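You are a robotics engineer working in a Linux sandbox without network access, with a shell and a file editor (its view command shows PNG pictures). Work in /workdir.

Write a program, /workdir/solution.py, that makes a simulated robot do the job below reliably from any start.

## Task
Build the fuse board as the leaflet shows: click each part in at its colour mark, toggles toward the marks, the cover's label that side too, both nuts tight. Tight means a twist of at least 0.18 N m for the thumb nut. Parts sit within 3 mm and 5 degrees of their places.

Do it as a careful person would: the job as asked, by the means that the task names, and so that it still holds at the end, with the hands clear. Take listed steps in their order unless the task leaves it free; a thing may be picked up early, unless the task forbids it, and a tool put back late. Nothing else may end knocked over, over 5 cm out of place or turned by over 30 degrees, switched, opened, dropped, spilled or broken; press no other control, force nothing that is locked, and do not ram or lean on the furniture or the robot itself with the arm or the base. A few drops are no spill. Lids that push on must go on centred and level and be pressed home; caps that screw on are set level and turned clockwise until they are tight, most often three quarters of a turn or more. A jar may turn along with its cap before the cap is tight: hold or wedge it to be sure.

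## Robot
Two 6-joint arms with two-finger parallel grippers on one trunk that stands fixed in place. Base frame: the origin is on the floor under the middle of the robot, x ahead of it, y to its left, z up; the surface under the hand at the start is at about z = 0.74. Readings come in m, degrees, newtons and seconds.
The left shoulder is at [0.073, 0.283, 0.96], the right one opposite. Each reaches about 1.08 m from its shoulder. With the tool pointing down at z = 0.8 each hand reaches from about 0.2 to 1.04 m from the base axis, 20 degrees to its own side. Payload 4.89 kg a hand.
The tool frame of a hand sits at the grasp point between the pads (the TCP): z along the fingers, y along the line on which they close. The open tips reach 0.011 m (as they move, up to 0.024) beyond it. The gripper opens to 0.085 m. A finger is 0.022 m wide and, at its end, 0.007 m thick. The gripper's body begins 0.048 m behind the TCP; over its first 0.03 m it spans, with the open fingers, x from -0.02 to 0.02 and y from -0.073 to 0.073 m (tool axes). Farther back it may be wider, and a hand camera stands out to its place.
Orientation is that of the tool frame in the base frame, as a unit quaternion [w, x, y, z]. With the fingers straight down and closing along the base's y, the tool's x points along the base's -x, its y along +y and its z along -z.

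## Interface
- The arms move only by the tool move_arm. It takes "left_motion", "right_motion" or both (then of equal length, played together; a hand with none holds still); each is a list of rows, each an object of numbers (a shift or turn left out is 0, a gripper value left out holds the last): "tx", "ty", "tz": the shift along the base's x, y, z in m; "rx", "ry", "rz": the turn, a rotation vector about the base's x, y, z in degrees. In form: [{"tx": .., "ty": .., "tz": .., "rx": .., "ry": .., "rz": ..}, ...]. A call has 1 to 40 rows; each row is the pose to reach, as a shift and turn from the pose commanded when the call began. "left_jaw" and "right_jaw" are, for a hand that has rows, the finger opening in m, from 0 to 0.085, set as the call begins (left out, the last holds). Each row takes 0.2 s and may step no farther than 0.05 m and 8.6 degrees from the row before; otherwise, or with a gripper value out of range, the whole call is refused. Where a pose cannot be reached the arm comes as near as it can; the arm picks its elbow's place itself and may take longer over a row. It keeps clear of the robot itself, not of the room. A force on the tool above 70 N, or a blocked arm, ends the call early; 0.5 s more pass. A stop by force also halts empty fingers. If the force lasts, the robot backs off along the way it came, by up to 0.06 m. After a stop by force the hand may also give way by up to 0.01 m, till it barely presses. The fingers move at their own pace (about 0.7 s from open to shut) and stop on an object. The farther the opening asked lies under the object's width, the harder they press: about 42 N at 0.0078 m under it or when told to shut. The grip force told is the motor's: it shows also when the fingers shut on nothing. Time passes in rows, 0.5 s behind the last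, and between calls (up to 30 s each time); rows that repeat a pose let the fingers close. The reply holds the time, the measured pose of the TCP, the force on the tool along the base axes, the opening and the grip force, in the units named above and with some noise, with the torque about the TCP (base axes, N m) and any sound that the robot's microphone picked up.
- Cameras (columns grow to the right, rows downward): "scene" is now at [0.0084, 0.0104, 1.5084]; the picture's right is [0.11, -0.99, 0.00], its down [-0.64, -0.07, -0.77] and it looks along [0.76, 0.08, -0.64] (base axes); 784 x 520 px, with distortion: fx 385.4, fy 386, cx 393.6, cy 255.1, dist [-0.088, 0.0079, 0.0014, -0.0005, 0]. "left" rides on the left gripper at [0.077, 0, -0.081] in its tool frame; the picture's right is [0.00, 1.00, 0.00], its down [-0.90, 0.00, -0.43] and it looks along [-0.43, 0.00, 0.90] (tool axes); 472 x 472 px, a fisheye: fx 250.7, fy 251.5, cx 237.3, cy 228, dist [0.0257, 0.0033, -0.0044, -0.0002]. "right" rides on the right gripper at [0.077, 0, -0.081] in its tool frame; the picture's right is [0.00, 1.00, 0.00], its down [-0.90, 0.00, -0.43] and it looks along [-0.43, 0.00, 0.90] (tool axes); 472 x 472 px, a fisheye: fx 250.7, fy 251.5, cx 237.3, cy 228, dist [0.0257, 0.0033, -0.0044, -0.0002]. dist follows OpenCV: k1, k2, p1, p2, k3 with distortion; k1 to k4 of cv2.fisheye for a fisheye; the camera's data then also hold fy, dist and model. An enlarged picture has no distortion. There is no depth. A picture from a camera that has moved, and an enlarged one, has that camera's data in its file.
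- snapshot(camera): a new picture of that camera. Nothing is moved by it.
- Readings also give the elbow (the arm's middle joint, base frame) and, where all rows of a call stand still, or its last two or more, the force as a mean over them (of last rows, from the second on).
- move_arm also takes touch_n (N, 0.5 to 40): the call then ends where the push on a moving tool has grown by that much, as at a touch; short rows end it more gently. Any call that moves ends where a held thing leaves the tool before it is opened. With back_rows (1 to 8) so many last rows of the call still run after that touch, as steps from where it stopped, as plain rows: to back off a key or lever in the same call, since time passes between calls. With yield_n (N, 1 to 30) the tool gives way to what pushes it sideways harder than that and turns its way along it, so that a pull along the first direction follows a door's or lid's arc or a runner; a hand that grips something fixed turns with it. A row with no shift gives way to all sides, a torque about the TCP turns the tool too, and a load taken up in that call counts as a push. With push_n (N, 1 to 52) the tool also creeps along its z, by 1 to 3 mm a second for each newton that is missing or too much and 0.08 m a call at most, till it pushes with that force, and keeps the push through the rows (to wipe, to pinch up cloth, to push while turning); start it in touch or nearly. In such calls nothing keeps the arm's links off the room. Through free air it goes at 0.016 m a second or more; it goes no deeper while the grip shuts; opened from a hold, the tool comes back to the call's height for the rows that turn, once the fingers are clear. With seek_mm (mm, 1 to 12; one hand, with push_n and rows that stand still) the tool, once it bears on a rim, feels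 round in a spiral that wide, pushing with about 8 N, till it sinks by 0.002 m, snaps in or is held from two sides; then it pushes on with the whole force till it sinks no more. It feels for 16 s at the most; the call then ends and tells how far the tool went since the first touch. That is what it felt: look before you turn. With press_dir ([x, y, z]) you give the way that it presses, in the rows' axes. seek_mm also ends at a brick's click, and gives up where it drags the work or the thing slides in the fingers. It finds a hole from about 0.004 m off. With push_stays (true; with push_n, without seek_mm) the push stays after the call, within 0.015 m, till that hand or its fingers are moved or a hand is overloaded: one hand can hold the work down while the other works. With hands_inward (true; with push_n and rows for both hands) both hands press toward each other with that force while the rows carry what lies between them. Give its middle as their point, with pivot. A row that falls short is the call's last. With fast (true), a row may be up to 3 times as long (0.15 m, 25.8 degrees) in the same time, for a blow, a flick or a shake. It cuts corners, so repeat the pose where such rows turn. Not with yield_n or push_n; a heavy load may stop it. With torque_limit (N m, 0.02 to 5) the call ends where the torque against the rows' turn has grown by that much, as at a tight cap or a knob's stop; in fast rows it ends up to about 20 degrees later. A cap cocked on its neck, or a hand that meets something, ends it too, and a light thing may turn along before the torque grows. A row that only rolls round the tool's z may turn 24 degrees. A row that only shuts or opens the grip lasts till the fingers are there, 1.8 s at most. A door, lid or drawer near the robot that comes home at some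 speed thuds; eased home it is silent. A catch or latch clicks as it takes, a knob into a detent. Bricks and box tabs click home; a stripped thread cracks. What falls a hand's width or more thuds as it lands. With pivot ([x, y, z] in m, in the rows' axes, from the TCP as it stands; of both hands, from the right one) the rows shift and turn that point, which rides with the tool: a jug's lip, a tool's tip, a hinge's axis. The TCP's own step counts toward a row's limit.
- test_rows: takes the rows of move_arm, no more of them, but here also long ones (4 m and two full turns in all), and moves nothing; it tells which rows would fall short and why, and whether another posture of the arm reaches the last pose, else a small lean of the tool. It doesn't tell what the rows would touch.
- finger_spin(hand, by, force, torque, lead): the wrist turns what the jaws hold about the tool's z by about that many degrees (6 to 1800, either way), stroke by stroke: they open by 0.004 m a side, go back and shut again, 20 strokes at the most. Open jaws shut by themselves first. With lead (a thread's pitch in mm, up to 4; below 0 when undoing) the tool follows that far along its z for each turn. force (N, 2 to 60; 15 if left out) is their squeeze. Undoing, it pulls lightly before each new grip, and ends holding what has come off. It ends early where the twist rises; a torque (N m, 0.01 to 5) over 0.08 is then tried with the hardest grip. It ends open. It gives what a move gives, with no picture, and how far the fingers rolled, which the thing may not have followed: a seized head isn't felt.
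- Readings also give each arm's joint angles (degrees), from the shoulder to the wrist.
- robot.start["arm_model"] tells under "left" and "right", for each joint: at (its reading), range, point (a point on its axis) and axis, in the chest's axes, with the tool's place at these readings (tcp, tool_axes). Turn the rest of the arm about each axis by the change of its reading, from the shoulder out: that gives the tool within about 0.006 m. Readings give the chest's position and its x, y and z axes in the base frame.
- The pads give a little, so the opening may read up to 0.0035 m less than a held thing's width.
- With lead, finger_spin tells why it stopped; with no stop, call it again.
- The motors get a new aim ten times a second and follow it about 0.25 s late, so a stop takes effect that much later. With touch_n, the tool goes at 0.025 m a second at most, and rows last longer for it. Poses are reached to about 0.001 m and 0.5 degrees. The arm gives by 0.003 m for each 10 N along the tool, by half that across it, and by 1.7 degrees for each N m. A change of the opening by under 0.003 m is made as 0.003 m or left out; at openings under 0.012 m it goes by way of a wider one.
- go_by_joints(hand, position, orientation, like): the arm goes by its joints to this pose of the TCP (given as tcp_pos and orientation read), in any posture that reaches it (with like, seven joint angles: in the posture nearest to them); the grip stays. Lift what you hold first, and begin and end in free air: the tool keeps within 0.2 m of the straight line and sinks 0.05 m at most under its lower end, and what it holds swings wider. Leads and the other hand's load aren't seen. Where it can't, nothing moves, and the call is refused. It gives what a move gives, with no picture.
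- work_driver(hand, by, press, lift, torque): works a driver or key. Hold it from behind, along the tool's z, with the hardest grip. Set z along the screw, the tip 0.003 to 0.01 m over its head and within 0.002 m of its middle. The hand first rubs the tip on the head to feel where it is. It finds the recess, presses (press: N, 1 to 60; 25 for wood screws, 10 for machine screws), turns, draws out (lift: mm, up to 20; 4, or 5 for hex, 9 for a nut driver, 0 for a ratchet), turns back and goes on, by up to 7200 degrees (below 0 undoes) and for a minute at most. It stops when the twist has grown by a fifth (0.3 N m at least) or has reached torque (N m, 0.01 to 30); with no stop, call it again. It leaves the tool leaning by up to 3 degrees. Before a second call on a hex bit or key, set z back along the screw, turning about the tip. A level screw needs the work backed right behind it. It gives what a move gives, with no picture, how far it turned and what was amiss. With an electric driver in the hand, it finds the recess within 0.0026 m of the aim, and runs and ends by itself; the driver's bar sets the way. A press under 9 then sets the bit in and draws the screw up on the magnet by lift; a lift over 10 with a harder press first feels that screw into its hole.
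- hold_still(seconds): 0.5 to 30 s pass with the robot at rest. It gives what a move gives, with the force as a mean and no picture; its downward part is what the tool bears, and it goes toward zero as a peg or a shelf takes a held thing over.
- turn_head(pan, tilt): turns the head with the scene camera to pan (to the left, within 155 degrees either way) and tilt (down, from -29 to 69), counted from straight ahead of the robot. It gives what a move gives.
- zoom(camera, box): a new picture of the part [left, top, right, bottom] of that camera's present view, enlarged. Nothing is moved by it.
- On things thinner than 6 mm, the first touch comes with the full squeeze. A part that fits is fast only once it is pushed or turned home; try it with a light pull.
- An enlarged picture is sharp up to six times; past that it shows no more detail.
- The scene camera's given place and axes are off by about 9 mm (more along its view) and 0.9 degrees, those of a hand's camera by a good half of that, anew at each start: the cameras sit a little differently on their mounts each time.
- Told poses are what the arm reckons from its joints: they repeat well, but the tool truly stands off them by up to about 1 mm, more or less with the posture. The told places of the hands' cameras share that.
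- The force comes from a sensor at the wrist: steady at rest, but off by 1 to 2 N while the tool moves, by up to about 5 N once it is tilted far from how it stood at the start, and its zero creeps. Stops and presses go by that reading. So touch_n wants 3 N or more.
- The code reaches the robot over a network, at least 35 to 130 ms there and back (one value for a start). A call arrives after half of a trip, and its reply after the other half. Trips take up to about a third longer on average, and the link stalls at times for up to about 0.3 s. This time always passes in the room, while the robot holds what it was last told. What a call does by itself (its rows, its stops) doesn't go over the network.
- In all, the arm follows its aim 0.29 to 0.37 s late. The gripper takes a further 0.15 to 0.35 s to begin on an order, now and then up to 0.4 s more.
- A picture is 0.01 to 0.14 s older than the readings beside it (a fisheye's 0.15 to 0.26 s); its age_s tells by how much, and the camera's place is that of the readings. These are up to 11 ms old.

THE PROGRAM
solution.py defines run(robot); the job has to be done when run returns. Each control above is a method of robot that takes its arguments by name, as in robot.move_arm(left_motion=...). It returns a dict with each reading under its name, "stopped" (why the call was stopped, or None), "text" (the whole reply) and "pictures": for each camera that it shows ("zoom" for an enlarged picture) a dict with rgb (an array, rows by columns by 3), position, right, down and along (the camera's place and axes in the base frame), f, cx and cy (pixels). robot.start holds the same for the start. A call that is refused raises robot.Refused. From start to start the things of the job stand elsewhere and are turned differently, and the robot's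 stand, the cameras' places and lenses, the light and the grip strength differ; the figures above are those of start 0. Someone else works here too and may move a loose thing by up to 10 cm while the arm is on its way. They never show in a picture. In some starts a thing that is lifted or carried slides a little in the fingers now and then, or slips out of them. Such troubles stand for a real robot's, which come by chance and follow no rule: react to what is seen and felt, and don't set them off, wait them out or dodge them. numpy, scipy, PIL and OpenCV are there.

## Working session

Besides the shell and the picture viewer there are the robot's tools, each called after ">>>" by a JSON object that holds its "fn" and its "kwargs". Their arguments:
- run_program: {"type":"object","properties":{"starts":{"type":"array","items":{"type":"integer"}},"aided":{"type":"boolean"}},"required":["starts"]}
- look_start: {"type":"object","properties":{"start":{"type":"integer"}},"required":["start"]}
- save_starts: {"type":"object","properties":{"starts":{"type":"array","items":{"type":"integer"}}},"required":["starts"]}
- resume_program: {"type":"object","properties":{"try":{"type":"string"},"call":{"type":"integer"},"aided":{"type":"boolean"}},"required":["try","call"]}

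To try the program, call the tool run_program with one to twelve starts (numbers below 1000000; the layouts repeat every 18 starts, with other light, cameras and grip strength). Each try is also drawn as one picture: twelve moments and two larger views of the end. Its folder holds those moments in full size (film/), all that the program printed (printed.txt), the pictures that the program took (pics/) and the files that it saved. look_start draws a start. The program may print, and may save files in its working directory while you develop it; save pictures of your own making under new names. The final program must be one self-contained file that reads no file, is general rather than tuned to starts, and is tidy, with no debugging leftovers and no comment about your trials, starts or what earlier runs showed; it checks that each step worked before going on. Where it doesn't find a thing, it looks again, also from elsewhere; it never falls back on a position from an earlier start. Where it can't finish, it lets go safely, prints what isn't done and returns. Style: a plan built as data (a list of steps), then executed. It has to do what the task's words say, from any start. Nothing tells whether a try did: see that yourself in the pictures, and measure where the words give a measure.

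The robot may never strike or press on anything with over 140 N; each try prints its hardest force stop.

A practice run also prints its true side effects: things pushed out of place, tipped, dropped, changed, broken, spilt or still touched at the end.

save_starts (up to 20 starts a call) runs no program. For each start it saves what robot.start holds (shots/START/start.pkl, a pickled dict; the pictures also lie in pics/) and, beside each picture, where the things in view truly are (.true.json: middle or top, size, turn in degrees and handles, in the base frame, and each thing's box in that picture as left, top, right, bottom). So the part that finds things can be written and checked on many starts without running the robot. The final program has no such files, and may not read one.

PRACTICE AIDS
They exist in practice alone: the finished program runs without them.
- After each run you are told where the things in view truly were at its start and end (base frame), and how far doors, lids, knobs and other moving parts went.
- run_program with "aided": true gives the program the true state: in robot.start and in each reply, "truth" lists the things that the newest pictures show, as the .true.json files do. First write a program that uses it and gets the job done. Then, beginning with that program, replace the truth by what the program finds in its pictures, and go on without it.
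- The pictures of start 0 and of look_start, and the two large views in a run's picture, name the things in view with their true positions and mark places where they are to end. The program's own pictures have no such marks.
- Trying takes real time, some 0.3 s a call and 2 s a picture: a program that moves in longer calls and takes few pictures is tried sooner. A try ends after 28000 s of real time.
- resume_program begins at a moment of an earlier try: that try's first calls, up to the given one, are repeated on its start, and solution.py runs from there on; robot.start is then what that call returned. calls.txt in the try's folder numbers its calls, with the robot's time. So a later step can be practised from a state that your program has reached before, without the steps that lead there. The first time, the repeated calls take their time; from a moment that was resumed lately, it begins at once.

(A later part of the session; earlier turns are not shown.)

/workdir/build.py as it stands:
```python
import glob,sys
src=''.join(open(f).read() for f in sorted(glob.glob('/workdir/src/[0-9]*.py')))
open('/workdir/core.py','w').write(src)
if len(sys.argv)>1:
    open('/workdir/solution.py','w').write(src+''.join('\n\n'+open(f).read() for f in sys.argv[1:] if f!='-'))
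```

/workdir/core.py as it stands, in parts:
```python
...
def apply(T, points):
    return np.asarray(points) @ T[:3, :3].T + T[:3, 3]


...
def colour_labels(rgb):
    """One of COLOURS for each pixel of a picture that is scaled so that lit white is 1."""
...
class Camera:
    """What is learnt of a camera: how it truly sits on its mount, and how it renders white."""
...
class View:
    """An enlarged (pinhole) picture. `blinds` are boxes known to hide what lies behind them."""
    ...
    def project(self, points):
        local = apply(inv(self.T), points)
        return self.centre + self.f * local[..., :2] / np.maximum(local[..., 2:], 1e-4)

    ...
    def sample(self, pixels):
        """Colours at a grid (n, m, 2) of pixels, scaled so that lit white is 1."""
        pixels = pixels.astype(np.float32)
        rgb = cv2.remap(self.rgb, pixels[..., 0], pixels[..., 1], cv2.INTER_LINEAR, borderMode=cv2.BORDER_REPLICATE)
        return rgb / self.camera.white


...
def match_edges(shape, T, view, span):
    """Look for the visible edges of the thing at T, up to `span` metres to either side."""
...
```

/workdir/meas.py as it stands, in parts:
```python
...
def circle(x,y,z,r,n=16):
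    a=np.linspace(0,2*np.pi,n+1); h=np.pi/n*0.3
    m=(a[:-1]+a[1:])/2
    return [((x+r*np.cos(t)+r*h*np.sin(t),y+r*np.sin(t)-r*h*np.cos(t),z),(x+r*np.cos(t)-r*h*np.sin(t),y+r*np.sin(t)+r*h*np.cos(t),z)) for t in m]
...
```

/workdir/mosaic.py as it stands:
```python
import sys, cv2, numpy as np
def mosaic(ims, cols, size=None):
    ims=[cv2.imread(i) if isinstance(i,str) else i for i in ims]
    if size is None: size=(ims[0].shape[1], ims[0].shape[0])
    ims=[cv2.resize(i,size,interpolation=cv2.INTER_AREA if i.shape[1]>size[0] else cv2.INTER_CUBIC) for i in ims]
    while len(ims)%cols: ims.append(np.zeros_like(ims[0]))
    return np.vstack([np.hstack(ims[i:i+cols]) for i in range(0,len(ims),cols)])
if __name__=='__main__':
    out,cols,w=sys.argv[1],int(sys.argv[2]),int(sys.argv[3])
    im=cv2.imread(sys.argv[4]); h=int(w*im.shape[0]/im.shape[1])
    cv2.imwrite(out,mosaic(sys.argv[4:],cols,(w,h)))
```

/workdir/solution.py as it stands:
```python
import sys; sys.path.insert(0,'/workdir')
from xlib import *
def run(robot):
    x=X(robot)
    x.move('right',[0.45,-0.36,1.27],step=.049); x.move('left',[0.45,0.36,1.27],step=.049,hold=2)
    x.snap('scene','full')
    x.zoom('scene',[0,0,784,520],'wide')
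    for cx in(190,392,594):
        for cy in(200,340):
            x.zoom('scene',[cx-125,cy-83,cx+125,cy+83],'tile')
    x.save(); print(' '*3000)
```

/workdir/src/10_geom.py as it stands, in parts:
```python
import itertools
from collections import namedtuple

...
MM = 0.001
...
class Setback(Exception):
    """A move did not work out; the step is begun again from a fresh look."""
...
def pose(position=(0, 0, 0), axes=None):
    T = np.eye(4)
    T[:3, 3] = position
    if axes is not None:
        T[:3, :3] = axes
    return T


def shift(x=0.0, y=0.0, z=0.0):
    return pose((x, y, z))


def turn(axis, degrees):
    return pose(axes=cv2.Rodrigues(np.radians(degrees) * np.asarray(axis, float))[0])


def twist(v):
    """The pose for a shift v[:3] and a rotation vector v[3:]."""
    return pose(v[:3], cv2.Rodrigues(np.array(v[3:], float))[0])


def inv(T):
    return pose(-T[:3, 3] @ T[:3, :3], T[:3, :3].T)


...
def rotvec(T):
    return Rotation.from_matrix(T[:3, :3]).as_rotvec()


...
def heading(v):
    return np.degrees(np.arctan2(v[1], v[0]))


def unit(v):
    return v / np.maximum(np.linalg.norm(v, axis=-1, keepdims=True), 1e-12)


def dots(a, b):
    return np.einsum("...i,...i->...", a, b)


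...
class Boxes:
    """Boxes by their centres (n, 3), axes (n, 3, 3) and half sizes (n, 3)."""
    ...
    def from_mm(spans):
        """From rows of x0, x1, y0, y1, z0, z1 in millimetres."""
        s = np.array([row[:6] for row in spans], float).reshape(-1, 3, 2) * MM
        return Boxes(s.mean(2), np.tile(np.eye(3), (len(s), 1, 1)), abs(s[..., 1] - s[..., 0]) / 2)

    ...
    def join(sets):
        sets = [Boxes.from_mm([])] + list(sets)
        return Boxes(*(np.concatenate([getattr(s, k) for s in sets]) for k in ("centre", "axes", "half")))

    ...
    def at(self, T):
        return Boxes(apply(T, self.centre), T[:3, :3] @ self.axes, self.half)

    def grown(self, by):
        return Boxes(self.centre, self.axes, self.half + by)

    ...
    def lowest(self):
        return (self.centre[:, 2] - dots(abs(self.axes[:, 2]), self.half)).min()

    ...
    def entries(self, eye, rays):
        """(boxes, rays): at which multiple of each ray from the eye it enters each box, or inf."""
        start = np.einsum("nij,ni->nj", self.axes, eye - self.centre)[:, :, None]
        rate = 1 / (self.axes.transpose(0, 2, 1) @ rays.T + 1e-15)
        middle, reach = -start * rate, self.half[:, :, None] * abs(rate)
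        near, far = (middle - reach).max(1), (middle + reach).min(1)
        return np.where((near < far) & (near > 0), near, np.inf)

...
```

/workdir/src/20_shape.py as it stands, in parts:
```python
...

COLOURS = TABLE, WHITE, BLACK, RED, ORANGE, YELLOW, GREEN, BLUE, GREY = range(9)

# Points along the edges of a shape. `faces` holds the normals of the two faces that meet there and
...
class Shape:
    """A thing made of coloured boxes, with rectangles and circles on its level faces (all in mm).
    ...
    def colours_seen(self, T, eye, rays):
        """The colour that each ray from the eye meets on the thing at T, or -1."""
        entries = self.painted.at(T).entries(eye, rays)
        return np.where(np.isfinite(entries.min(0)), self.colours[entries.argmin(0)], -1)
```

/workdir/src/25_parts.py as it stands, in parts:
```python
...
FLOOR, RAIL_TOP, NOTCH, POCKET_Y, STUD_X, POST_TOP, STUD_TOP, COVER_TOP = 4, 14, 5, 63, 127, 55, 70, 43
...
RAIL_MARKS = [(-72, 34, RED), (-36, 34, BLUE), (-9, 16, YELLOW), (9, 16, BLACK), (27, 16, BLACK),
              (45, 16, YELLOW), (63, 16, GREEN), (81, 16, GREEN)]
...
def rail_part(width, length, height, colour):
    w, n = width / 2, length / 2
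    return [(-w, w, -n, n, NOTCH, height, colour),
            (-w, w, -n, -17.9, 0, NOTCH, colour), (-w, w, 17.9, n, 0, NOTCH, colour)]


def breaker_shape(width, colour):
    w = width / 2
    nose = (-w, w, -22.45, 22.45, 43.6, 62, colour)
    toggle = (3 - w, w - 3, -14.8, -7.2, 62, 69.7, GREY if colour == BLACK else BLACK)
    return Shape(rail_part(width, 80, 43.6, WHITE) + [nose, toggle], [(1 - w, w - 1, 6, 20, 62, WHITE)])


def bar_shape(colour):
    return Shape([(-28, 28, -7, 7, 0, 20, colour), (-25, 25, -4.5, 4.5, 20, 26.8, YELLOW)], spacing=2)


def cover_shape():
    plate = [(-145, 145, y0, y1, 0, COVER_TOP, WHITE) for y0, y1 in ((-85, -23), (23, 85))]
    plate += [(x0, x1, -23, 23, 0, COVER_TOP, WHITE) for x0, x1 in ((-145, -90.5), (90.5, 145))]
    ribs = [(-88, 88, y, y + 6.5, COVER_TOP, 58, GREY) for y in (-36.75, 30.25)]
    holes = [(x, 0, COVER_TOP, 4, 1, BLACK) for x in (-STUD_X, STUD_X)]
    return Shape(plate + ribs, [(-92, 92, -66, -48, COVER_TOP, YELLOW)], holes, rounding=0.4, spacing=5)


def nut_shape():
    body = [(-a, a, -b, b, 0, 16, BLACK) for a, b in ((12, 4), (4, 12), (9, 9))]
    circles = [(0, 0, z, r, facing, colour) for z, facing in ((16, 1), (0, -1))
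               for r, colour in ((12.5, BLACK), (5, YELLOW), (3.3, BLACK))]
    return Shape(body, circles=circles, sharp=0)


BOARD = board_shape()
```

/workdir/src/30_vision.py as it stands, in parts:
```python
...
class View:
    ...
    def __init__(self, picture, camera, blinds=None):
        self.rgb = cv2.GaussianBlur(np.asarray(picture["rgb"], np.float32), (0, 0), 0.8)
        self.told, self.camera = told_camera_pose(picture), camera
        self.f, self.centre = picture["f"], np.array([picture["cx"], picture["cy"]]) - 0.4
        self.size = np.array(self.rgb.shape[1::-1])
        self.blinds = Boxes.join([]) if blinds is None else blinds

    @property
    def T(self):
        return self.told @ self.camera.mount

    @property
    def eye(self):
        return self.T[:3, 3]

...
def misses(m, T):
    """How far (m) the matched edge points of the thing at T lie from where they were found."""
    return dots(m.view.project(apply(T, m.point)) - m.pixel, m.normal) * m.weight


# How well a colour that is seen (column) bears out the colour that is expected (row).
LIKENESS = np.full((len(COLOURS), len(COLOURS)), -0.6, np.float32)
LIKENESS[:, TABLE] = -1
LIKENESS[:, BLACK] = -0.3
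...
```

>>> {"fn": "run_program", "kwargs": {"starts": [3,5,10,17]}}

```text
start 3: the program ran to its end; ended at 5 s after 10 calls; force stops 0; side effects: none; picture: runs/006_start3/film.png
truly, at the start (base frame, m): fuse board cover middle [0.845, 0.427, 0.769], turned 165.0 degrees; main switch middle [0.93, 0.058, 0.758], turned 52.0 degrees; trip switch middle [0.693, -0.262, 0.758], turned 178.0 degrees; yellow breaker middle [0.794, -0.396, 0.749], turned 83.0 degrees; black breaker middle [0.923, -0.035, 0.749], turned -46.0 degrees; black breaker middle [0.747, -0.163, 0.775], turned -4.0 degrees; yellow breaker middle [0.837, -0.17, 0.749], turned -41.0 degrees; green breaker middle [0.599, -0.277, 0.749], turned 114.0 degrees; green breaker middle [0.625, -0.403, 0.749], turned -61.0 degrees; end stop middle [0.91, -0.328, 0.745], turned 73.0 degrees; thumb nut middle [0.636, 0.296, 0.748], turned 10.0 degrees; end stop middle [0.918, -0.213, 0.745], turned -137.0 degrees; thumb nut middle [0.621, 0.207, 0.748], turned -125.0 degrees; neutral bar middle [0.772, 0.262, 0.747], turned 133.0 degrees; neutral bar middle [0.684, -0.166, 0.747], turned 123.0 degrees; earth bar middle [0.568, 0.351, 0.747], turned 55.0 degrees
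truly, at the end (base frame, m): fuse board cover middle [0.845, 0.427, 0.769], turned 165.0 degrees; main switch middle [0.93, 0.058, 0.758], turned 52.0 degrees; trip switch middle [0.693, -0.262, 0.758], turned 178.0 degrees; yellow breaker middle [0.794, -0.396, 0.749], turned 83.0 degrees; black breaker middle [0.923, -0.035, 0.749], turned -46.0 degrees; black breaker middle [0.747, -0.163, 0.775], turned -4.0 degrees; yellow breaker middle [0.837, -0.17, 0.749], turned -41.0 degrees; green breaker middle [0.599, -0.277, 0.749], turned 114.0 degrees; green breaker middle [0.625, -0.403, 0.749], turned -61.0 degrees; end stop middle [0.91, -0.328, 0.745], turned 73.0 degrees; thumb nut middle [0.636, 0.296, 0.748], turned 10.0 degrees; end stop middle [0.918, -0.213, 0.745], turned -137.0 degrees; thumb nut middle [0.621, 0.207, 0.748], turned -125.0 degrees; neutral bar middle [0.772, 0.262, 0.747], turned 133.0 degrees; neutral bar middle [0.684, -0.166, 0.747], turned 123.0 degrees; earth bar middle [0.568, 0.351, 0.747], turned 55.0 degrees

start 5: the program ran to its end; ended at 5 s after 10 calls; force stops 0; side effects: none; picture: runs/006_start5/film.png
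truly, at the start (base frame, m): fuse board cover middle [0.842, 0.262, 0.769], turned -94.0 degrees; main switch middle [0.923, -0.083, 0.758], turned -173.0 degrees; trip switch middle [0.938, -0.521, 0.758], turned -9.0 degrees; yellow breaker middle [0.727, -0.501, 0.749], turned -103.0 degrees; black breaker middle [0.647, -0.251, 0.749], turned -178.0 degrees; black breaker middle [0.927, -0.188, 0.749], turned -44.0 degrees; yellow breaker middle [0.717, -0.365, 0.749], turned -62.0 degrees; green breaker middle [0.855, -0.38, 0.749], turned 126.0 degrees; green breaker middle [0.609, -0.394, 0.749], turned -123.0 degrees; end stop middle [0.827, -0.281, 0.745], turned 53.0 degrees; thumb nut middle [0.687, 0.236, 0.748], turned -112.0 degrees; end stop middle [0.942, -0.287, 0.745], turned -70.0 degrees; thumb nut middle [0.638, 0.061, 0.748], turned 56.0 degrees; neutral bar middle [0.614, -0.146, 0.747], turned 162.0 degrees; neutral bar middle [0.531, 0.071, 0.747], turned -139.0 degrees; earth bar middle [0.601, -0.035, 0.747], turned 57.0 degrees
truly, at the end (base frame, m): fuse board cover middle [0.842, 0.262, 0.769], turned -94.0 degrees; main switch middle [0.923, -0.083, 0.758], turned -173.0 degrees; trip switch middle [0.938, -0.521, 0.758], turned -9.0 degrees; yellow breaker middle [0.727, -0.501, 0.749], turned -103.0 degrees; black breaker middle [0.647, -0.251, 0.749], turned -178.0 degrees; black breaker middle [0.927, -0.188, 0.749], turned -44.0 degrees; yellow breaker middle [0.717, -0.365, 0.749], turned -62.0 degrees; green breaker middle [0.855, -0.38, 0.749], turned 126.0 degrees; green breaker middle [0.609, -0.394, 0.749], turned -123.0 degrees; end stop middle [0.827, -0.281, 0.745], turned 53.0 degrees; thumb nut middle [0.687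, 0.236, 0.748], turned -112.0 degrees; end stop middle [0.942, -0.287, 0.745], turned -70.0 degrees; thumb nut middle [0.638, 0.061, 0.748], turned 56.0 degrees; neutral bar middle [0.614, -0.146, 0.747], turned 162.0 degrees; neutral bar middle [0.531, 0.071, 0.747], turned -139.0 degrees; earth bar middle [0.601, -0.035, 0.747], turned 57.0 degrees

start 10: the program ran to its end; ended at 5 s after 10 calls; force stops 0; side effects: none; picture: runs/006_start10/film.png
truly, at the start (base frame, m): fuse board cover middle [0.631, 0.269, 0.769], turned -104.0 degrees; main switch middle [0.719, -0.313, 0.758], turned 157.0 degrees; trip switch middle [0.597, -0.475, 0.758], turned 132.0 degrees; yellow breaker middle [0.666, -0.505, 0.749], turned -170.0 degrees; black breaker middle [0.743, -0.604, 0.749], turned 77.0 degrees; black breaker middle [0.809, -0.499, 0.749], turned 14.0 degrees; yellow breaker middle [0.577, -0.299, 0.775], turned 106.0 degrees; green breaker middle [0.473, -0.558, 0.749], turned -107.0 degrees; green breaker middle [0.482, -0.408, 0.749], turned -145.0 degrees; end stop middle [0.458, -0.1, 0.745], turned 73.0 degrees; thumb nut middle [0.471, 0.114, 0.748], turned 180.0 degrees; end stop middle [0.405, -0.423, 0.745], turned 164.0 degrees; thumb nut middle [0.45, -0.031, 0.748], turned -1.0 degrees; neutral bar middle [0.487, -0.25, 0.747], turned 108.0 degrees; neutral bar middle [0.483, 0.048, 0.747], turned 31.0 degrees; earth bar middle [0.417, -0.263, 0.747], turned 176.0 degrees
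truly, at the end (base frame, m): fuse board cover middle [0.631, 0.269, 0.769], turned -104.0 degrees; main switch middle [0.719, -0.313, 0.758], turned 157.0 degrees; trip switch middle [0.597, -0.475, 0.758], turned 132.0 degrees; yellow breaker middle [0.666, -0.505, 0.749], turned -170.0 degrees; black breaker middle [0.743, -0.604, 0.749], turned 77.0 degrees; black breaker middle [0.809, -0.499, 0.749], turned 14.0 degrees; yellow breaker middle [0.577, -0.299, 0.775], turned 106.0 degrees; green breaker middle [0.473, -0.558, 0.749], turned -107.0 degrees; green breaker middle [0.482, -0.408, 0.749], turned -145.0 degrees; end stop middle [0.458, -0.1, 0.745], turned 73.0 degrees; thumb nut middle [0.471, 0.114, 0.748], turned 180.0 degrees; end stop middle [0.405, -0.423, 0.745], turned 164.0 degrees; thumb nut middle [0.45, -0.031, 0.748], turned -1.0 degrees; neutral bar middle [0.487, -0.25, 0.747], turned 108.0 degrees; neutral bar middle [0.483, 0.048, 0.747], turned 31.0 degrees; earth bar middle [0.417, -0.263, 0.747], turned 176.0 degrees

start 17: the program ran to its end; ended at 5 s after 10 calls; force stops 0; side effects: none; picture: runs/006_start17/film.png
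truly, at the start (base frame, m): fuse board cover middle [0.819, 0.276, 0.769], turned -88.0 degrees; main switch middle [0.601, -0.268, 0.758], turned 113.0 degrees; trip switch middle [0.649, -0.432, 0.758], turned 26.0 degrees; yellow breaker middle [0.889, -0.208, 0.749], turned 179.0 degrees; black breaker middle [0.613, -0.353, 0.749], turned 99.0 degrees; black breaker middle [0.643, -0.534, 0.749], turned 116.0 degrees; yellow breaker middle [0.803, -0.283, 0.749], turned -33.0 degrees; green breaker middle [0.741, -0.363, 0.749], turned -111.0 degrees; green breaker middle [0.927, -0.362, 0.749], turned -63.0 degrees; end stop middle [0.753, -0.561, 0.745], turned 39.0 degrees; thumb nut middle [0.671, 0.131, 0.748], turned -95.0 degrees; end stop middle [0.899, -0.456, 0.745], turned -170.0 degrees; thumb nut middle [0.592, 0.021, 0.748], turned 137.0 degrees; neutral bar middle [0.587, 0.31, 0.747], turned -38.0 degrees; neutral bar middle [0.592, -0.056, 0.747], turned -114.0 degrees; earth bar middle [0.562, -0.172, 0.747], turned -70.0 degrees
truly, at the end (base frame, m): fuse board cover middle [0.819, 0.276, 0.769], turned -88.0 degrees; main switch middle [0.601, -0.268, 0.758], turned 113.0 degrees; trip switch middle [0.649, -0.432, 0.758], turned 26.0 degrees; yellow breaker middle [0.889, -0.208, 0.749], turned 179.0 degrees; black breaker middle [0.613, -0.353, 0.749], turned 99.0 degrees; black breaker middle [0.643, -0.534, 0.749], turned 116.0 degrees; yellow breaker middle [0.803, -0.283, 0.749], turned -33.0 degrees; green breaker middle [0.741, -0.363, 0.749], turned -111.0 degrees; green breaker middle [0.927, -0.362, 0.749], turned -63.0 degrees; end stop middle [0.753, -0.561, 0.745], turned 39.0 degrees; thumb nut middle [0.671,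 0.131, 0.748], turned -95.0 degrees; end stop middle [0.899, -0.456, 0.745], turned -170.0 degrees; thumb nut middle [0.592, 0.021, 0.748], turned 137.0 degrees; neutral bar middle [0.587, 0.31, 0.747], turned -38.0 degrees; neutral bar middle [0.592, -0.056, 0.747], turned -114.0 degrees; earth bar middle [0.562, -0.172, 0.747], turned -70.0 degrees
```

```bash
cd /workdir; ls -la --time-style=full-iso runs/*/log.pkl | tail -4; ls -la --time-style=full-iso runs/*/solution.py | tail -4
```

```text
-rw-r--r-- 1 agent agent  9804152 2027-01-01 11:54:22.955236118 +0000 runs/006_start10/log.pkl
-rw-r--r-- 1 agent agent  9804152 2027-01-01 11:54:21.443226271 +0000 runs/006_start17/log.pkl
-rw-r--r-- 1 agent agent  9804152 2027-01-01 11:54:22.775479194 +0000 runs/006_start3/log.pkl
-rw-r--r-- 1 agent agent  9804152 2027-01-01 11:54:23.935236160 +0000 runs/006_start5/log.pkl
-rw-r--r-- 1 agent agent  407 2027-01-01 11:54:13.360017709 +0000 runs/006_start10/solution.py
-rw-r--r-- 1 agent agent  407 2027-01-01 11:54:12.663004261 +0000 runs/006_start17/solution.py
-rw-r--r-- 1 agent agent  407 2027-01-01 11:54:13.592729406 +0000 runs/006_start3/solution.py
-rw-r--r-- 1 agent agent  407 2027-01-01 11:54:14.069299526 +0000 runs/006_start5/solution.py
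```

```bash
cd /workdir; cat > dbg.py <<'E'
from core import *
import pickle
from mosaic import mosaic
np.set_printoptions(suppress=True,linewidth=200,precision=4)
PAL=np.uint8([(120,90,70),(255,255,255),(0,0,0),(0,0,255),(0,128,255),(0,255,255),(0,200,0),(255,60,0),(140,140,140)])
def overlay(view,shape,T,span=.001,im=None):
    if im is None: im=view.rgb[...,::-1].astype(np.uint8).copy()
    m=match_edges(shape,T,view,span)
    for p in view.project(apply(T,shape.edges.point[m.sought])): cv2.circle(im,tuple(np.round(p).astype(int)),1,(255,0,255),-1)
    for p in m.pixel: cv2.circle(im,tuple(np.round(p).astype(int)),1,(0,255,255),-1)
    return im
E
python3 - <<'E'
from dbg import *
out=[]
for s in (3,5,10,17):
    L=pickle.load(open(f'runs/006_start{s}/log.pkl','rb'))
    p=L[1]; c=Camera(); v=View(p,c)
    rgb=v.rgb.reshape(-1,3); m=rgb.min(1); c.white=np.median(rgb[m>np.percentile(m,99)],0); print(c.white)
    xs=np.arange(1.5,.2,-.002); ys=np.arange(.9,-1.0,-.002); P=np.stack(np.broadcast_arrays(xs[:,None],ys[None],.74),-1)
    im=v.sample(v.project(P)); lab=colour_labels(im)
    a=np.clip(im*230,0,255).astype(np.uint8)[...,::-1].copy()
    for x in np.arange(.3,1.5,.1): a[int((1.5-x)/.002),::4]=(255,0,255); cv2.putText(a,'%.1f'%x,(0,int((1.5-x)/.002)),0,.4,(0,255,255))
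    for y in np.arange(-.9,.9,.1): a[::4,int((.9-y)/.002)]=(255,0,255); cv2.putText(a,'%.1f'%y,(int((.9-y)/.002),10),0,.4,(0,255,255))
    out+=[a] if s in(3,10) else []
    if s in (5,17): v=View(L[5],c) if s==5 else View(L[7],c); out.append(PAL[colour_labels(v.rgb/c.white)])
cv2.imwrite('v/a.png',mosaic(out,2))
E
```

```text
[251.2728 239.6066 222.1283]
[198.9782 189.4933 172.2142]
[225.2138 226.9817 227.925 ]
[236.258  228.3185 217.7609]
```

View /workdir/v/a.png

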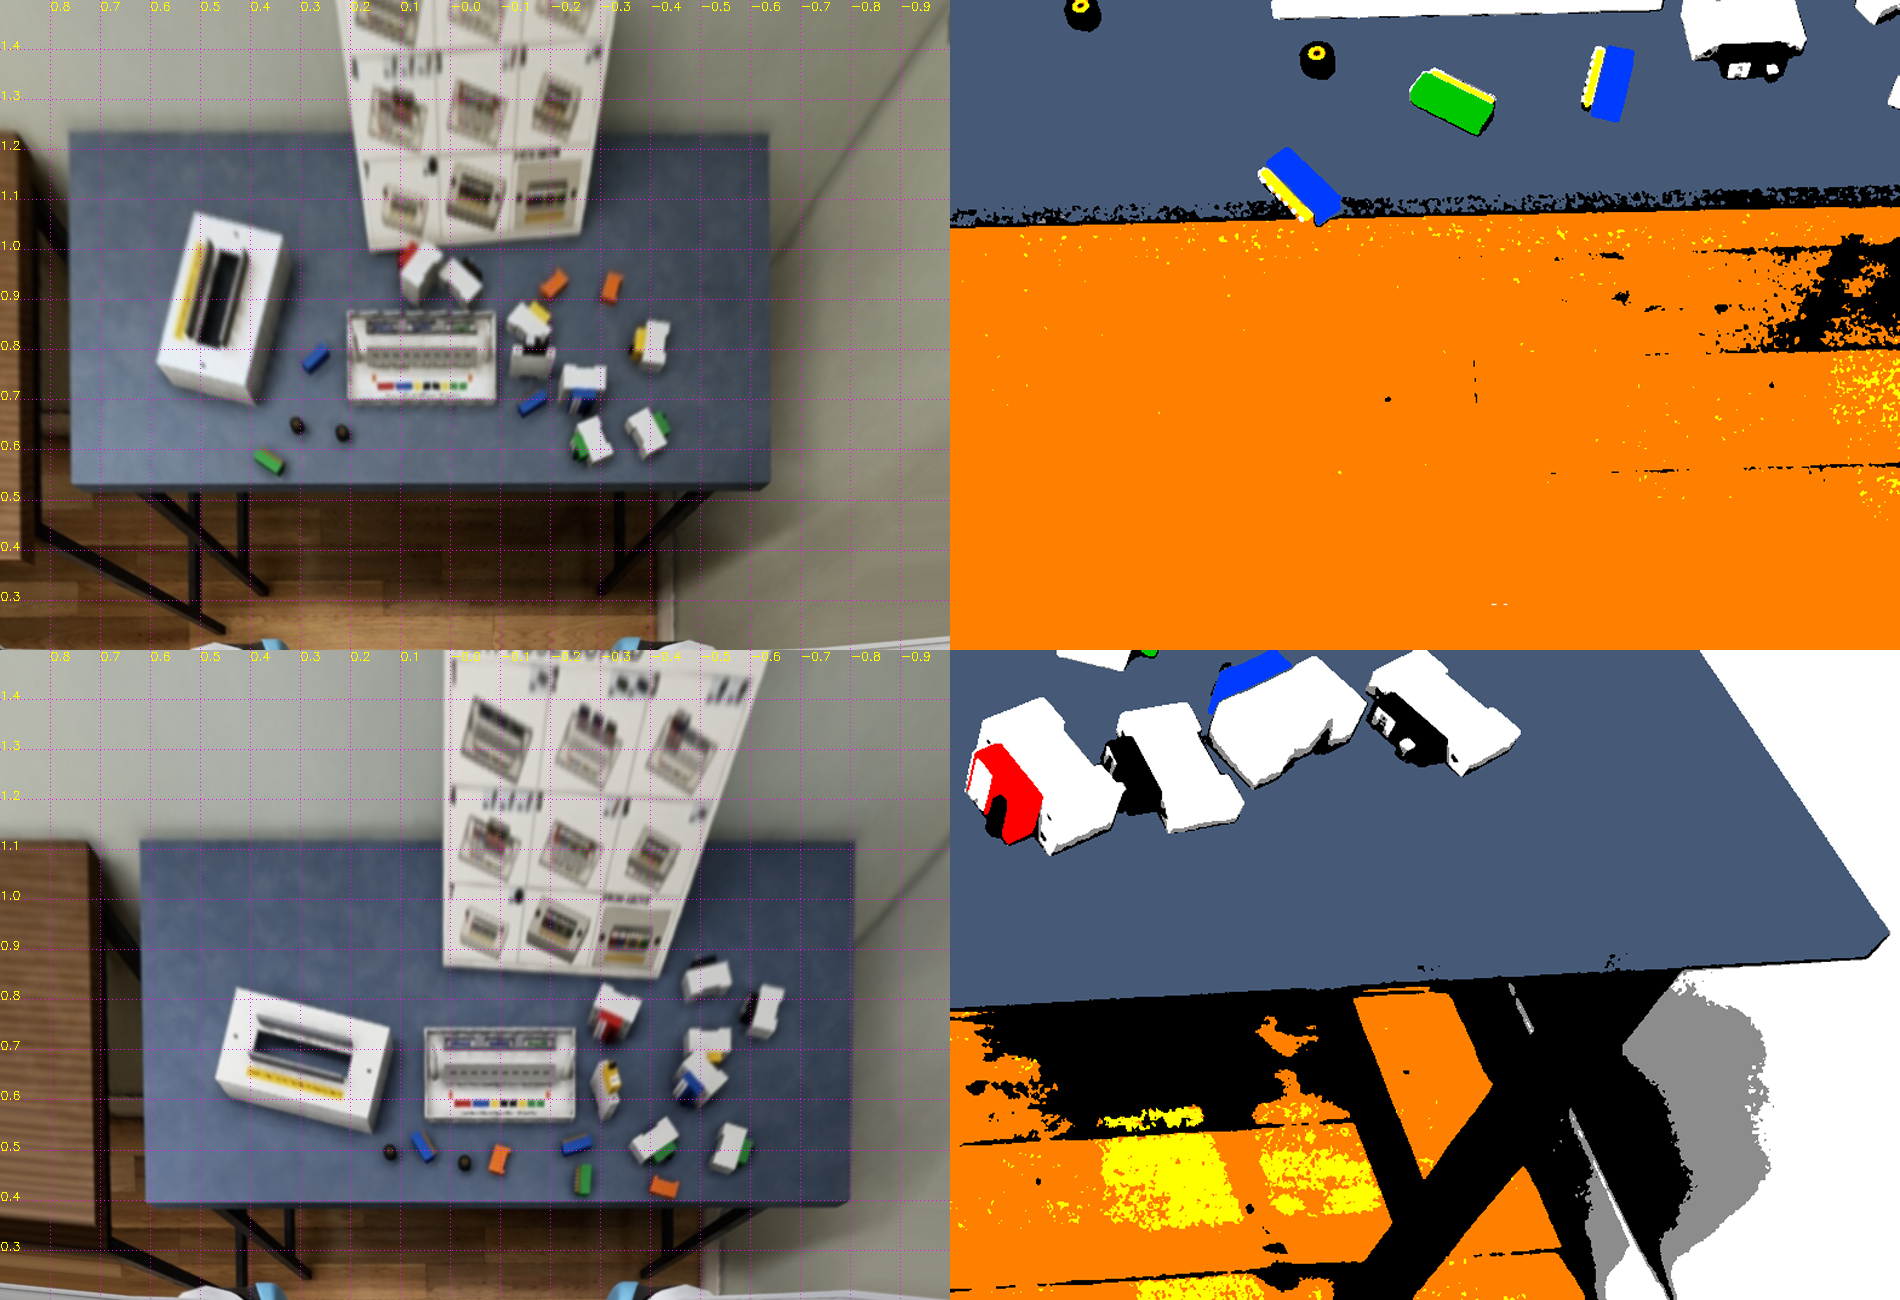

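```bash
cd /workdir/src; python3 - <<'E'
import numpy as np
f,cx,cy=1719.8,339.9,543.2; R=np.array([[0.1094,-0.994,0],[-0.6363,-0.07,-0.7683],[0.7637,0.084,-0.6401]]).T; o=np.array([0.0084,0.0104,1.5084])
ray=lambda u,v:R@[(u-cx)/f,(v-cy)/f,1]
b=[o+ray(*p)*(0.74-o[2])/ray(*p)[2] for p in((86,469),(657,486))]; w=b[1]-b[0]; r0,r1=ray(87,49),ray(681,62)
s=np.linalg.lstsq(np.c_[-r0,r1],w,rcond=None)[0]; t=o+s[0]*r0; print(b,np.linalg.norm(w),t-b[0])
E
python3 - <<'E'
s=open('20_shape.py').read()
s=s.replace("COLOURS = TABLE, WHITE, BLACK, RED, ORANGE, YELLOW, GREEN, BLUE, GREY = range(9)\n",'''COLOURS = TABLE, WHITE, BLACK, RED, ORANGE, YELLOW, GREEN, BLUE, GREY, HIDDEN = range(10)

# How well a colour that is seen (column) bears out the colour that is expected (row).
LIKENESS = np.full((len(COLOURS), len(COLOURS)), -0.6, np.float32)
LIKENESS[:, TABLE] = -1
LIKENESS[:, BLACK] = -0.3
LIKENESS[np.diag_indices(len(COLOURS))] = 1
LIKENESS[GREY, [WHITE, BLACK]] = 0.6
LIKENESS[[WHITE, BLACK], GREY] = 0.4
LIKENESS[[RED, ORANGE, ORANGE, YELLOW], [ORANGE, RED, YELLOW, ORANGE]] = 0.1
LIKENESS[:, HIDDEN] = 0
''')
open('20_shape.py','w').write(s)
s=open('30_vision.py').read()
s=s[:s.index("\n\n# How well a colour")]
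s+='''

# How far a thing may lie off a guess: shifts (m) and turns (radians) along three axes.
ON_TABLE = np.array([0.01, 0.01, 0.0005, 0.004, 0.004, 0.2])
IN_FINGERS = np.array([0.005, 0.0006, 0.005, 0.01, 0.15, 0.01])
ANYHOW = np.array([0.01, 0.01, 0.01, 0.2, 0.2, 0.2])
EDGE_NOISE = 0.0005

Fit = namedtuple("Fit", "T support count")


def fit(shape, guess, views, spans, loose, axes=None):
    """Refine a pose on the edges in the views, searching over ever smaller spans (mm).

    `support` is the share of the `count` visible edge points that were found where they belong.
    """
    pivot, x, T = pose(apply(guess, shape.middle), axes), np.zeros(6), guess
    for span in spans:
        found = [match_edges(shape, T, view, span * MM) for view in views]
        for _ in range(4):
            miss = np.concatenate([misses(m, T) for m in found])
            slopes = np.concatenate([miss_slopes(m, T, pivot) for m in found])
            weight = 1 / (1 + (miss / (0.3 * span * MM)) ** 2) / EDGE_NOISE ** 2
            x = x - np.linalg.solve(slopes.T * weight @ slopes + np.diag(loose ** -2),
                                    slopes.T @ (weight * miss) + x / loose ** 2)
            T = pivot @ twist(x) @ inv(pivot) @ guess
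    near = sum((abs(misses(m, T)) < np.maximum(0.8 * m.weight, 0.3 * MM)).sum() for m in found)
    count = sum(len(m.sought) for m in found)
    return Fit(T, near / max(count, 1), count)


def miss_slopes(m, T, pivot):
    """How the misses change with shifts along, and turns about, the axes of `pivot`."""
    points, camera = apply(T, m.point), m.view.T
    local = apply(inv(camera), points)
    across = np.c_[m.normal, -dots(m.normal, local[:, :2]) / local[:, 2]] * (m.view.f * m.weight / local[:, 2])[:, None]
    across = across @ camera[:3, :3].T
    return np.c_[across @ pivot[:3, :3], np.cross(points - pivot[:3, 3], across) @ pivot[:3, :3]]


def calibrate(shape, guess, views, spans, loose):
    """Refine the pose of a thing together with the mount of the one camera that took the views."""
    camera, x, T = views[0].camera, np.zeros(12), guess
    spread = np.r_[loose, [0.006] * 3, [0.012] * 3]
    start = np.r_[camera.mount[:3, 3], rotvec(camera.mount)]
    x[6:] = start / spread[6:]

    def settle(x):
        camera.mount = twist(x[6:] * spread[6:])
        return guess @ twist(x[:6] * spread[:6])

    def residuals(x):
        T = settle(x)
        miss, scale = np.concatenate([misses(m, T) for m in found]), 0.3 * span * MM
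        return np.r_[np.sign(miss) * np.sqrt(np.log1p((miss / scale) ** 2)) * scale / EDGE_NOISE, x]

    for span in spans:
        found = [match_edges(shape, T, view, span * MM) for view in views]
        x = least_squares(residuals, x, max_nfev=8).x
        T = settle(x)
    return fit(shape, T, views, spans[-1:], loose)


# ---------------------------------------------------------------- finding a shape by its colours

def sight_grid(view, centre, radius, count):
    """Rays from the eye through a square grid round `centre`, and the labels seen along them."""
    ahead = unit(centre - view.eye)
    side = unit(np.cross(ahead, view.T[:3, 1]))
    steps = np.linspace(-radius, radius, count)
    points = centre + steps[:, None, None] * np.cross(ahead, side) + steps[None, :, None] * side
    pixels = view.project(points)
    labels = colour_labels(view.sample(pixels))
    labels[((pixels < 0) | (pixels > view.size - 1)).any(2)] = HIDDEN
    return (points - view.eye).reshape(-1, 3), labels


def colour_match(shape, poses, view):
    """For each of some poses near each other: how well the colours agree (-1 to 1), and the share in sight."""
    rays, labels = sight_grid(view, apply(poses[0], shape.middle), 1.15 * shape.radius, 90)
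    blind = view.blinds.entries(view.eye, rays).min(0, initial=np.inf)
    results = []
    for T in poses:
        expected, depth = shape.colours_seen(T, view.eye, rays)
        shown = (expected >= 0) & (depth < blind) & (labels.ravel() != HIDDEN)
        results.append((LIKENESS[expected[shown], labels.ravel()[shown]].sum() / max(shown.sum(), 1),
                        shown.sum() / max((expected >= 0).sum(), 1)))
    return np.array(results)


Spot = namedtuple("Spot", "worth match T")


def spot(shape, stances, view, place, margin):
    """Find the thing within `margin` of a place on a level surface, in one of some stances.

    A stance is a pose with the thing's middle over the origin. `worth` is the area (m2) that it explains.
    """
    cell = shape.radius / 17
    half, extra = 20, int(np.ceil(margin / cell))
    centre = place + Z * np.mean([apply(T, shape.middle)[2] for T in stances])
    rays, labels = sight_grid(view, centre, (half + extra) * cell, 2 * (half + extra) + 1)
    if len(view.blinds):
        labels[(view.blinds.entries(view.eye, rays).min(0) < 1).reshape(labels.shape)] = HIDDEN
    rays = rays.reshape(*labels.shape, 3)
    inner = rays[extra:len(rays) - extra, extra:len(rays) - extra].reshape(-1, 3)
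    evidence = {c: LIKENESS[c][labels] for c in set(shape.colours)}
    own = np.isin(labels, list(evidence)).astype(np.float32)
    best = Spot(-np.inf, -1, None)
    for stance in stances:
        middle = apply(stance, shape.middle)
        T = shift(*(centre - middle)) @ stance
        expected = shape.colours_seen(T, view.eye, inner)[0].reshape(2 * half + 1, -1)
        body = (expected >= 0).astype(np.float32)
        score = sum(cv2.matchTemplate(e, (expected == c).astype(np.float32), cv2.TM_CCORR) for c, e in evidence.items())
        score -= 0.3 * cv2.matchTemplate(own, cv2.dilate(body, np.ones((5, 5))) - body, cv2.TM_CCORR)
        row, column = np.unravel_index(score.argmax(), score.shape)
        if score[row, column] * cell ** 2 > best.worth:
            ray = rays[row + half, column + half]
            found = view.eye + ray * (place[2] + middle[2] - view.eye[2]) / ray[2]
            best = Spot(score[row, column] * cell ** 2, score[row, column] / body.sum(), shift(*(found - middle)) @ stance)
    return best


def turned_about(rests, step):
    return [turn(Z, angle) @ rest for rest in rests for angle in np.arange(0, 360, step)]


def stance_of(shape, T, height):
    """The pose T brought over the origin, from a surface at that height."""
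    return shift(*-(apply(T, shape.middle) * (1, 1, 0) + height * Z)) @ T


def spot_closely(shape, rests, view, place, margin):
    """As `spot`, in any turn about the upright: first roughly, then finely."""
    rough = spot(shape, turned_about(rests, 15), view, place, margin)
    stance = stance_of(shape, rough.T, place[2])
    place = np.r_[apply(rough.T, shape.middle)[:2], place[2]]
    return spot(shape, [turn(Z, a) @ stance for a in range(-9, 10, 3)], view, place, 0.2 * shape.radius)


class Plan:
    """A view redrawn as seen from above, for things that lie at the height z."""

    def __init__(self, view, low, high, z, cell):
        xs, ys = (np.arange(low[k], high[k], cell) for k in (0, 1))
        self.points = np.stack(np.broadcast_arrays(xs[:, None], ys[None], z), 2)
        self.cell, pixels = cell, view.project(self.points)
        self.labels = colour_labels(view.sample(pixels))
        self.labels[((pixels < 0) | (pixels > view.size - 1)).any(2)] = HIDDEN
        for k in range(len(view.blinds)):
            corners = view.blinds[k:k + 1].corners()
            corners[:, 2] = np.minimum(corners[:, 2], view.eye[2] - 0.02)
            shadow = view.eye + (corners - view.eye) * ((z - view.eye[2]) / (corners[:, 2:] - view.eye[2]))
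            hull = cv2.convexHull(np.int32((shadow[:, 1::-1] - (low[1], low[0])) / cell))
            cv2.fillConvexPoly(self.labels, hull, HIDDEN)

    def blobs(self, colour, least):
        """The points of each patch of that colour with at least that area (m2), the largest first."""
        count, index, stats, _ = cv2.connectedComponentsWithStats((self.labels == colour).astype(np.uint8))
        areas = stats[:, cv2.CC_STAT_AREA] * self.cell ** 2
        return [self.points[index == k] for k in np.argsort(-areas) if k > 0 and areas[k] > least]
'''
s=s.replace('''        self.blinds = Boxes.join([]) if blinds is None else blinds
''','''        self.blinds = Boxes.join([]) if blinds is None else blinds

    def behind(self, boxes):
        """The same view with more blinds."""
        view = copy.copy(self)
        view.blinds = Boxes.join([self.blinds, boxes])
        return view
''')
open('30_vision.py','w').write(s)
s=open('20_shape.py').read()
s=s.replace('''        """The colour that each ray from the eye meets on the thing at T, or -1."""''','''        """The colour that each ray from the eye meets on the thing at T (or -1), and at which multiple."""''')
s=s.replace("self.colours[entries.argmin(0)], -1)","self.colours[entries.argmin(0)], -1), entries.min(0)")
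open('20_shape.py','w').write(s)
s=open('10_geom.py').read()
s=s.replace("import itertools\n","import copy\nimport functools\nimport itertools\n")
open('10_geom.py','w').write(s)
E
cat >> 25_parts.py <<'E'

# Two opposite faces to grip: the axis across them, their distance, and their spans along the other two axes (mm).
Zone = namedtuple("Zone", "axis width spans")


class Kind:
    """A kind of part: its shape, telling colour, the ways it can lie (by what points up) and its grip zones.

    `alike` are turns that leave it the same; `nearly` is a turn that is easily mistaken for none.
    """

    def __init__(self, name, shape, colour, ups, zones, alike=(0,), nearly=False):
        self.name, self.shape, self.colour, self.zones = name, shape, colour, tuple(zones)
        self.alike = [turn(Z, angle) for angle in alike]
        self.nearly = [turn(Z, 180)] if nearly else []
        self.rests = [self._rest(np.array(up)) for up in ups]

    def _rest(self, up):
        T = turn(X, 90 - 90 * up[2]) if up[2] else turn(np.cross(up, Z), 90)
        return shift(*-apply(T, self.shape.middle)[:2], -self.shape.solid.at(T).lowest()) @ T


def breaker_kind(name, width, colour):
    across = (-width / 2, width / 2)
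    zones = [Zone(1, 44.9, (across, (43.6, 62))), Zone(2, 57, (across, (-17.9, 17.9))), Zone(0, width, ((-40, 40), (5, 43.6)))]
    return Kind(name, breaker_shape(width, colour), colour, [Z, X, -X, Y, -Y], zones, nearly=True)


def bar_kind(name, colour):
    zones = [Zone(0, 56, ((-7, 7), (0, 20))), Zone(1, 14, ((-28, 28), (0, 20))), Zone(2, 27.5, ((-25, 25), (-4.5, 4.5)))]
    return Kind(name, bar_shape(colour), colour, [Z, Y, X, -Z], zones, (0, 180))


MAIN_SWITCH, TRIP_SWITCH = breaker_kind("main switch", 35.4, RED), breaker_kind("trip switch", 35.4, BLUE)
YELLOW_BREAKER, BLACK_BREAKER, GREEN_BREAKER = (
    breaker_kind(name + " breaker", 17.4, colour) for name, colour in (("yellow", YELLOW), ("black", BLACK), ("green", GREEN)))
NEUTRAL_BAR, EARTH_BAR = bar_kind("neutral bar", BLUE), bar_kind("earth bar", GREEN)
END_STOP = Kind("end stop", Shape(rail_part(9.4, 50, 30.9, ORANGE), spacing=2), ORANGE, [Z, X, Y, -Z],
                [Zone(1, 50, ((-4.7, 4.7), (0, 31))), Zone(0, 9.4, ((-25, 25), (5, 31))), Zone(2, 26, ((-4.7, 4.7), (-17.9, 17.9)))], (0, 180))
COVER = Kind("cover", cover_shape(), YELLOW, [Z], [Zone(1, 73.5, ((-25, 25), (COVER_TOP, 58)))])
NUT = Kind("thumb nut", nut_shape(), BLACK, [Z, X], [Zone(1, 25, ((-6, 6), (0, 16)))], range(0, 360, 30))
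KINDS = [COVER, MAIN_SWITCH, TRIP_SWITCH, YELLOW_BREAKER, GREEN_BREAKER, BLACK_BREAKER, NEUTRAL_BAR, EARTH_BAR, END_STOP, NUT]
E
cat > 50_survey.py <<'E'


# ---------------------------------------------------------------- what stands on the table

def guess_white(view):
    rgb = view.rgb.reshape(-1, 3)
    dimmest = rgb.min(1)
    return np.median(rgb[dimmest >= np.percentile(dimmest, 98.5)], 0)


def board_white(view, board):
    """The colour of the board's floor round its marks."""
    xs = np.arange(-90, 91, 3) * MM
    floor = np.stack(np.broadcast_arrays(xs[None], np.array([[-38], [-34], [-61]]) * MM, FLOOR * MM), 2)
    rgb = (view.sample(view.project(apply(board, floor))) * view.camera.white).reshape(-1, 3)
    return np.median(rgb[rgb.sum(1) >= np.percentile(rgb.sum(1), 60)], 0)


class Table:
    """The table's top (a frame in its middle, x away from the robot) and the room round it."""

    def __init__(self, view, z):
        plan = Plan(view, (0.1, -1.3), (1.7, 1.3), z, 0.004)
        patches = plan.blobs(TABLE, 0.2)
        if not patches:
            raise Setback("no table in sight")
        points = patches[0]
        corners = cv2.boxPoints(cv2.minAreaRect(np.float32(points[:, :2])))
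        self.T = shift(*corners.mean(0), z) @ turn(Z, (heading(corners[1] - corners[0]) + 45) % 90 - 45)
        local = apply(inv(self.T), points)
        self.z, self.half = z, abs(local[:, :2]).max(0)
        x, y = self.half / MM
        walls = Boxes.from_mm([(x, x + 300, -y - 300, y + 300, -700, 1500), (-x, x, -y - 400, -y - 120, -700, 1500),
                               (-x, x, y + 120, y + 400, -700, 1500)])
        self.leaflet = self._leaflet(local, plan.cell).at(self.T)
        self.room = Boxes.join([walls.at(self.T), self.leaflet])

    def _leaflet(self, top, cell):
        """The leaflet stands where the visible top ends early along a straight line."""
        column = np.round(top[:, 1] / cell).astype(int)
        ends = np.array([top[column == c][top[column == c, 0].argmax()] for c in np.unique(column)])
        ends = ends[ends[:, 0] < self.half[0] - 0.04]
        best = ends[:0]
        for a, b in zip(ends, ends[30:]):
            on_line = ends[abs(np.cross(unit(b - a), ends - a)[:, 2]) < 1.5 * cell]
            if abs(b[0] - a[0]) < 0.5 * abs(b[1] - a[1]) and len(on_line) > len(best):
                best = on_line
        if len(best) * cell < 0.15:
            raise Setback("no leaflet in sight")
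        slope, _ = np.polyfit(best[:, 1], best[:, 0], 1)
        foot = shift(*best.mean(0)) @ turn(Z, -np.degrees(np.arctan(slope)))
        seen = apply(inv(foot), best)[:, 1] / MM
        unseen = max(0, LEAFLET_WIDTH - np.ptp(seen)) + 5
        sheet = Boxes.from_mm([(-3, 150, seen.min() - unseen, seen.max() + unseen, 0, LEAFLET_HEIGHT)])
        return sheet.at(foot @ turn(Y, LEAFLET_LEAN))

    def inset(self, points):
        """How far inside the table's edges points lie."""
        return (self.half - abs(apply(inv(self.T), points)[..., :2])).min(-1)

    def corners(self):
        return apply(self.T, [(a * self.half[0], b * self.half[1], 0) for a in (-1, 1) for b in (-1, 1)])

    def plan(self, view, above):
        corners = self.corners()
        plan = Plan(view, corners.min(0), corners.max(0), self.z + above, 0.0015)
        plan.labels[self.inset(plan.points) < 0.004] = HIDDEN
        return plan


LEAFLET_WIDTH, LEAFLET_HEIGHT, LEAFLET_LEAN = 425, 330, 10


def find_board(view, table):
    """The board's pose, from its red mark and the rest of its colours."""
    best = None
    for blob in table.plan(view.behind(table.leaflet), FLOOR * MM).blobs(RED, 150e-6):
        red = np.r_[blob.mean(0)[:2], table.z]
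        marks = np.array([(x + d * w / 3, -51, FLOOR) for x, w, _ in RAIL_MARKS for d in (-1, 0, 1)]) * MM
        poses = [shift(*red) @ turn(Z, a) @ shift(-marks[1, 0], -marks[1, 1]) for a in range(0, 360, 2)]
        seen = colour_labels(view.sample(view.project(np.array([apply(T, marks) for T in poses]))))
        hits = (seen == np.repeat([colour for _, _, colour in RAIL_MARKS], 3)).sum(1)
        if hits.max() >= 15:
            T = poses[int(np.median(np.nonzero(hits == hits.max())[0]))]
            found = fit(BOARD, T, [view], (6, 4, 3, 2, 1.5), ON_TABLE * (1, 1, 20, 3, 3, 1))
            if best is None or found.support > best.support:
                best = found
    if best is None or best.support < 0.4:
        raise Setback("no board in sight")
    return best.T


def find_parts(view, table, wanted):
    """Look on the table for parts of the wanted kinds (a list, with repeats): pairs of kind and pose.

    What is known already belongs among the view's blinds.
    """
    wanted, found = list(wanted), []
    for colour, least in ((YELLOW, 150e-6), (RED, 150e-6), (BLUE, 150e-6), (GREEN, 150e-6), (ORANGE, 150e-6), (BLACK, 120e-6)):
        for _ in range(2):
            spots = []
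            for blob in table.plan(view, 0.015).blobs(colour, least) if any(k.colour == colour for k in wanted) else ():
                place, size = np.r_[blob.mean(0)[:2], table.z], np.ptp(blob[:, :2], axis=0).max()
                for kind in KINDS:
                    if kind in wanted and kind.colour == colour and (kind is not COVER or size > 0.05):
                        best = spot_closely(kind.shape, kind.rests, view, place, 0.7 * kind.shape.radius + size / 4)
                        spots.append((best, kind))
            before = len(found)
            for best, kind in sorted(spots, key=lambda s: -s[0].worth):
                if kind not in wanted or best.match < 0.3:
                    continue
                T = fit(kind.shape, best.T, [view], (4, 3, 2, 1.5), ON_TABLE).T
                match, shown = colour_match(kind.shape, [T], view)[0]
                if match > 0.55 and shown > 0.5 and table.inset(apply(T, kind.shape.middle)) > -0.005:
                    wanted.remove(kind)
                    found.append((kind, T))
                    view = view.behind(kind.shape.solid.at(T).grown(MM))
            if len(found) == before:
                break
    return found
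E
cd ..; python3 build.py; cat >> dbg.py <<'E'
def stitch(pics,f=None):
    f=f or max(p['f'] for p in pics)
    lo=np.min([[-p['cx']/p['f'],-p['cy']/p['f']] for p in pics],0); hi=np.max([[(p['rgb'].shape[1]-p['cx'])/p['f'],(p['rgb'].shape[0]-p['cy'])/p['f']] for p in pics],0)
    size=np.int32((hi-lo)*f); c=-lo*f; im=np.zeros((size[1],size[0],3),np.uint8)
    for p in sorted(pics,key=lambda p:p['f']):
        k=f/p['f']; M=np.array([[k,0,c[0]-.4-k*(p['cx']-.4)],[0,k,c[1]-.4-k*(p['cy']-.4)]])
        cv2.warpAffine(p['rgb'],M,tuple(size),im,cv2.INTER_LINEAR,cv2.BORDER_TRANSPARENT)
    return dict(pics[0],rgb=im,f=f,cx=c[0],cy=c[1])
import json
def truth(s):
    T={}
    for c in('scene','left','right'):
        for t in json.load(open(f'/workdir/shots/{s}/pics/000_{c}.true.json'))['things']: T[(t['name'],tuple(t['centre']))]=t
    return list(T.values())
E
cat > t1.py <<'E'
from dbg import *
import time
out=[]
for s in (3,5,10,17):
    L=pickle.load(open(f'runs/006_start{s}/log.pkl','rb')); t0=time.time()
    c=Camera(); w=View(L[1],c); c.white=guess_white(w); tb=Table(w,.74)
    v=View(stitch(L[2:],1100),c); B=find_board(v,tb); c.white=board_white(v,B)
    print(s,'table',tb.T[:3,3],tb.half,'board',B[:3,3],heading(B[:,0]),c.white,'leaf',tb.leaflet.centre,tb.leaflet.half,time.time()-t0)
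    F=find_parts(v.behind(Boxes.join([tb.leaflet,BOARD.solid.at(B)])),tb,KINDS+[YELLOW_BREAKER,GREEN_BREAKER,BLACK_BREAKER,NEUTRAL_BAR,END_STOP,NUT])
    tr=truth(s); im=v.rgb[...,::-1].astype(np.uint8).copy(); o=[]
    for k,T in F:
        m=apply(T,k.shape.middle); t=min([t for t in tr if k.name in t['name']],key=lambda t:np.linalg.norm(m-t['centre']))
        o.append(f"{k.name[:7]} {np.round((m-t['centre'])*1e3).astype(int)} up{np.round(T[2,:3]).astype(int)} {colour_match(k.shape,[T],v)[0][0]:.2f}"); overlay(v,k.shape,T,.002,im)
    print(len(F),time.time()-t0,'; '.join(o)); out.append(im)
E
python3 t1.py
```

```text
[array([0.98955061, 0.30634949, 0.74      ]), array([ 1.0149771 , -0.11081849,  0.74      ])] 0.4179421418420936 [0.15167892 0.00877108 0.25787732]
3 table [0.878 0.066 0.74 ] [0.3544 0.701 ] board [0.775  0.0564 0.742 ] -89.73050850144077 [244.0534 233.3221 216.8937] leaf [[ 1.1035 -0.0402  0.8897]] [[0.0765 0.2176 0.165 ]] 0.23755502700805664
16 7.7536091804504395 cover [9 9 0] up[0 0 1] 0.80; yellow  [ 7  7 -1] up[1 0 0] 0.96; yellow  [7 7 0] up[1 0 0] 0.80; main sw [7 8 0] up[1 0 0] 0.87; trip sw [ 7  6 -1] up[1 0 0] 0.77; neutral [5 6 0] up[0 1 0] 0.71; neutral [6 7 0] up[0 1 0] 0.64; green b [ 7  6 -1] up[1 0 0] 0.93; green b [ 6  5 -1] up[1 0 0] 0.89; earth b [4 6 0] up[0 1 0] 0.84; end sto [6 8 0] up[1 0 0] 0.94; end sto [6 8 0] up[1 0 0] 0.97; black b [6 6 0] up[0 0 1] 0.93; black b [4 6 0] up[0 0 1] 0.88; thumb n [359 472   4] up[1 0 0] 0.96; thumb n [5 6 0] up[0 0 1] 0.68Traceback (most recent call last):
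  File "/workdir/t1.py", line 7, in <module>
    v=View(stitch(L[2:],1100),c); B=find_board(v,tb); c.white=board_white(v,B)
                                    ~~~~~~~~~~^^^^^^
  File "/workdir/core.py", line 804, in find_board
    raise Setback("no board in sight")
core.Setback: no board in sight
```

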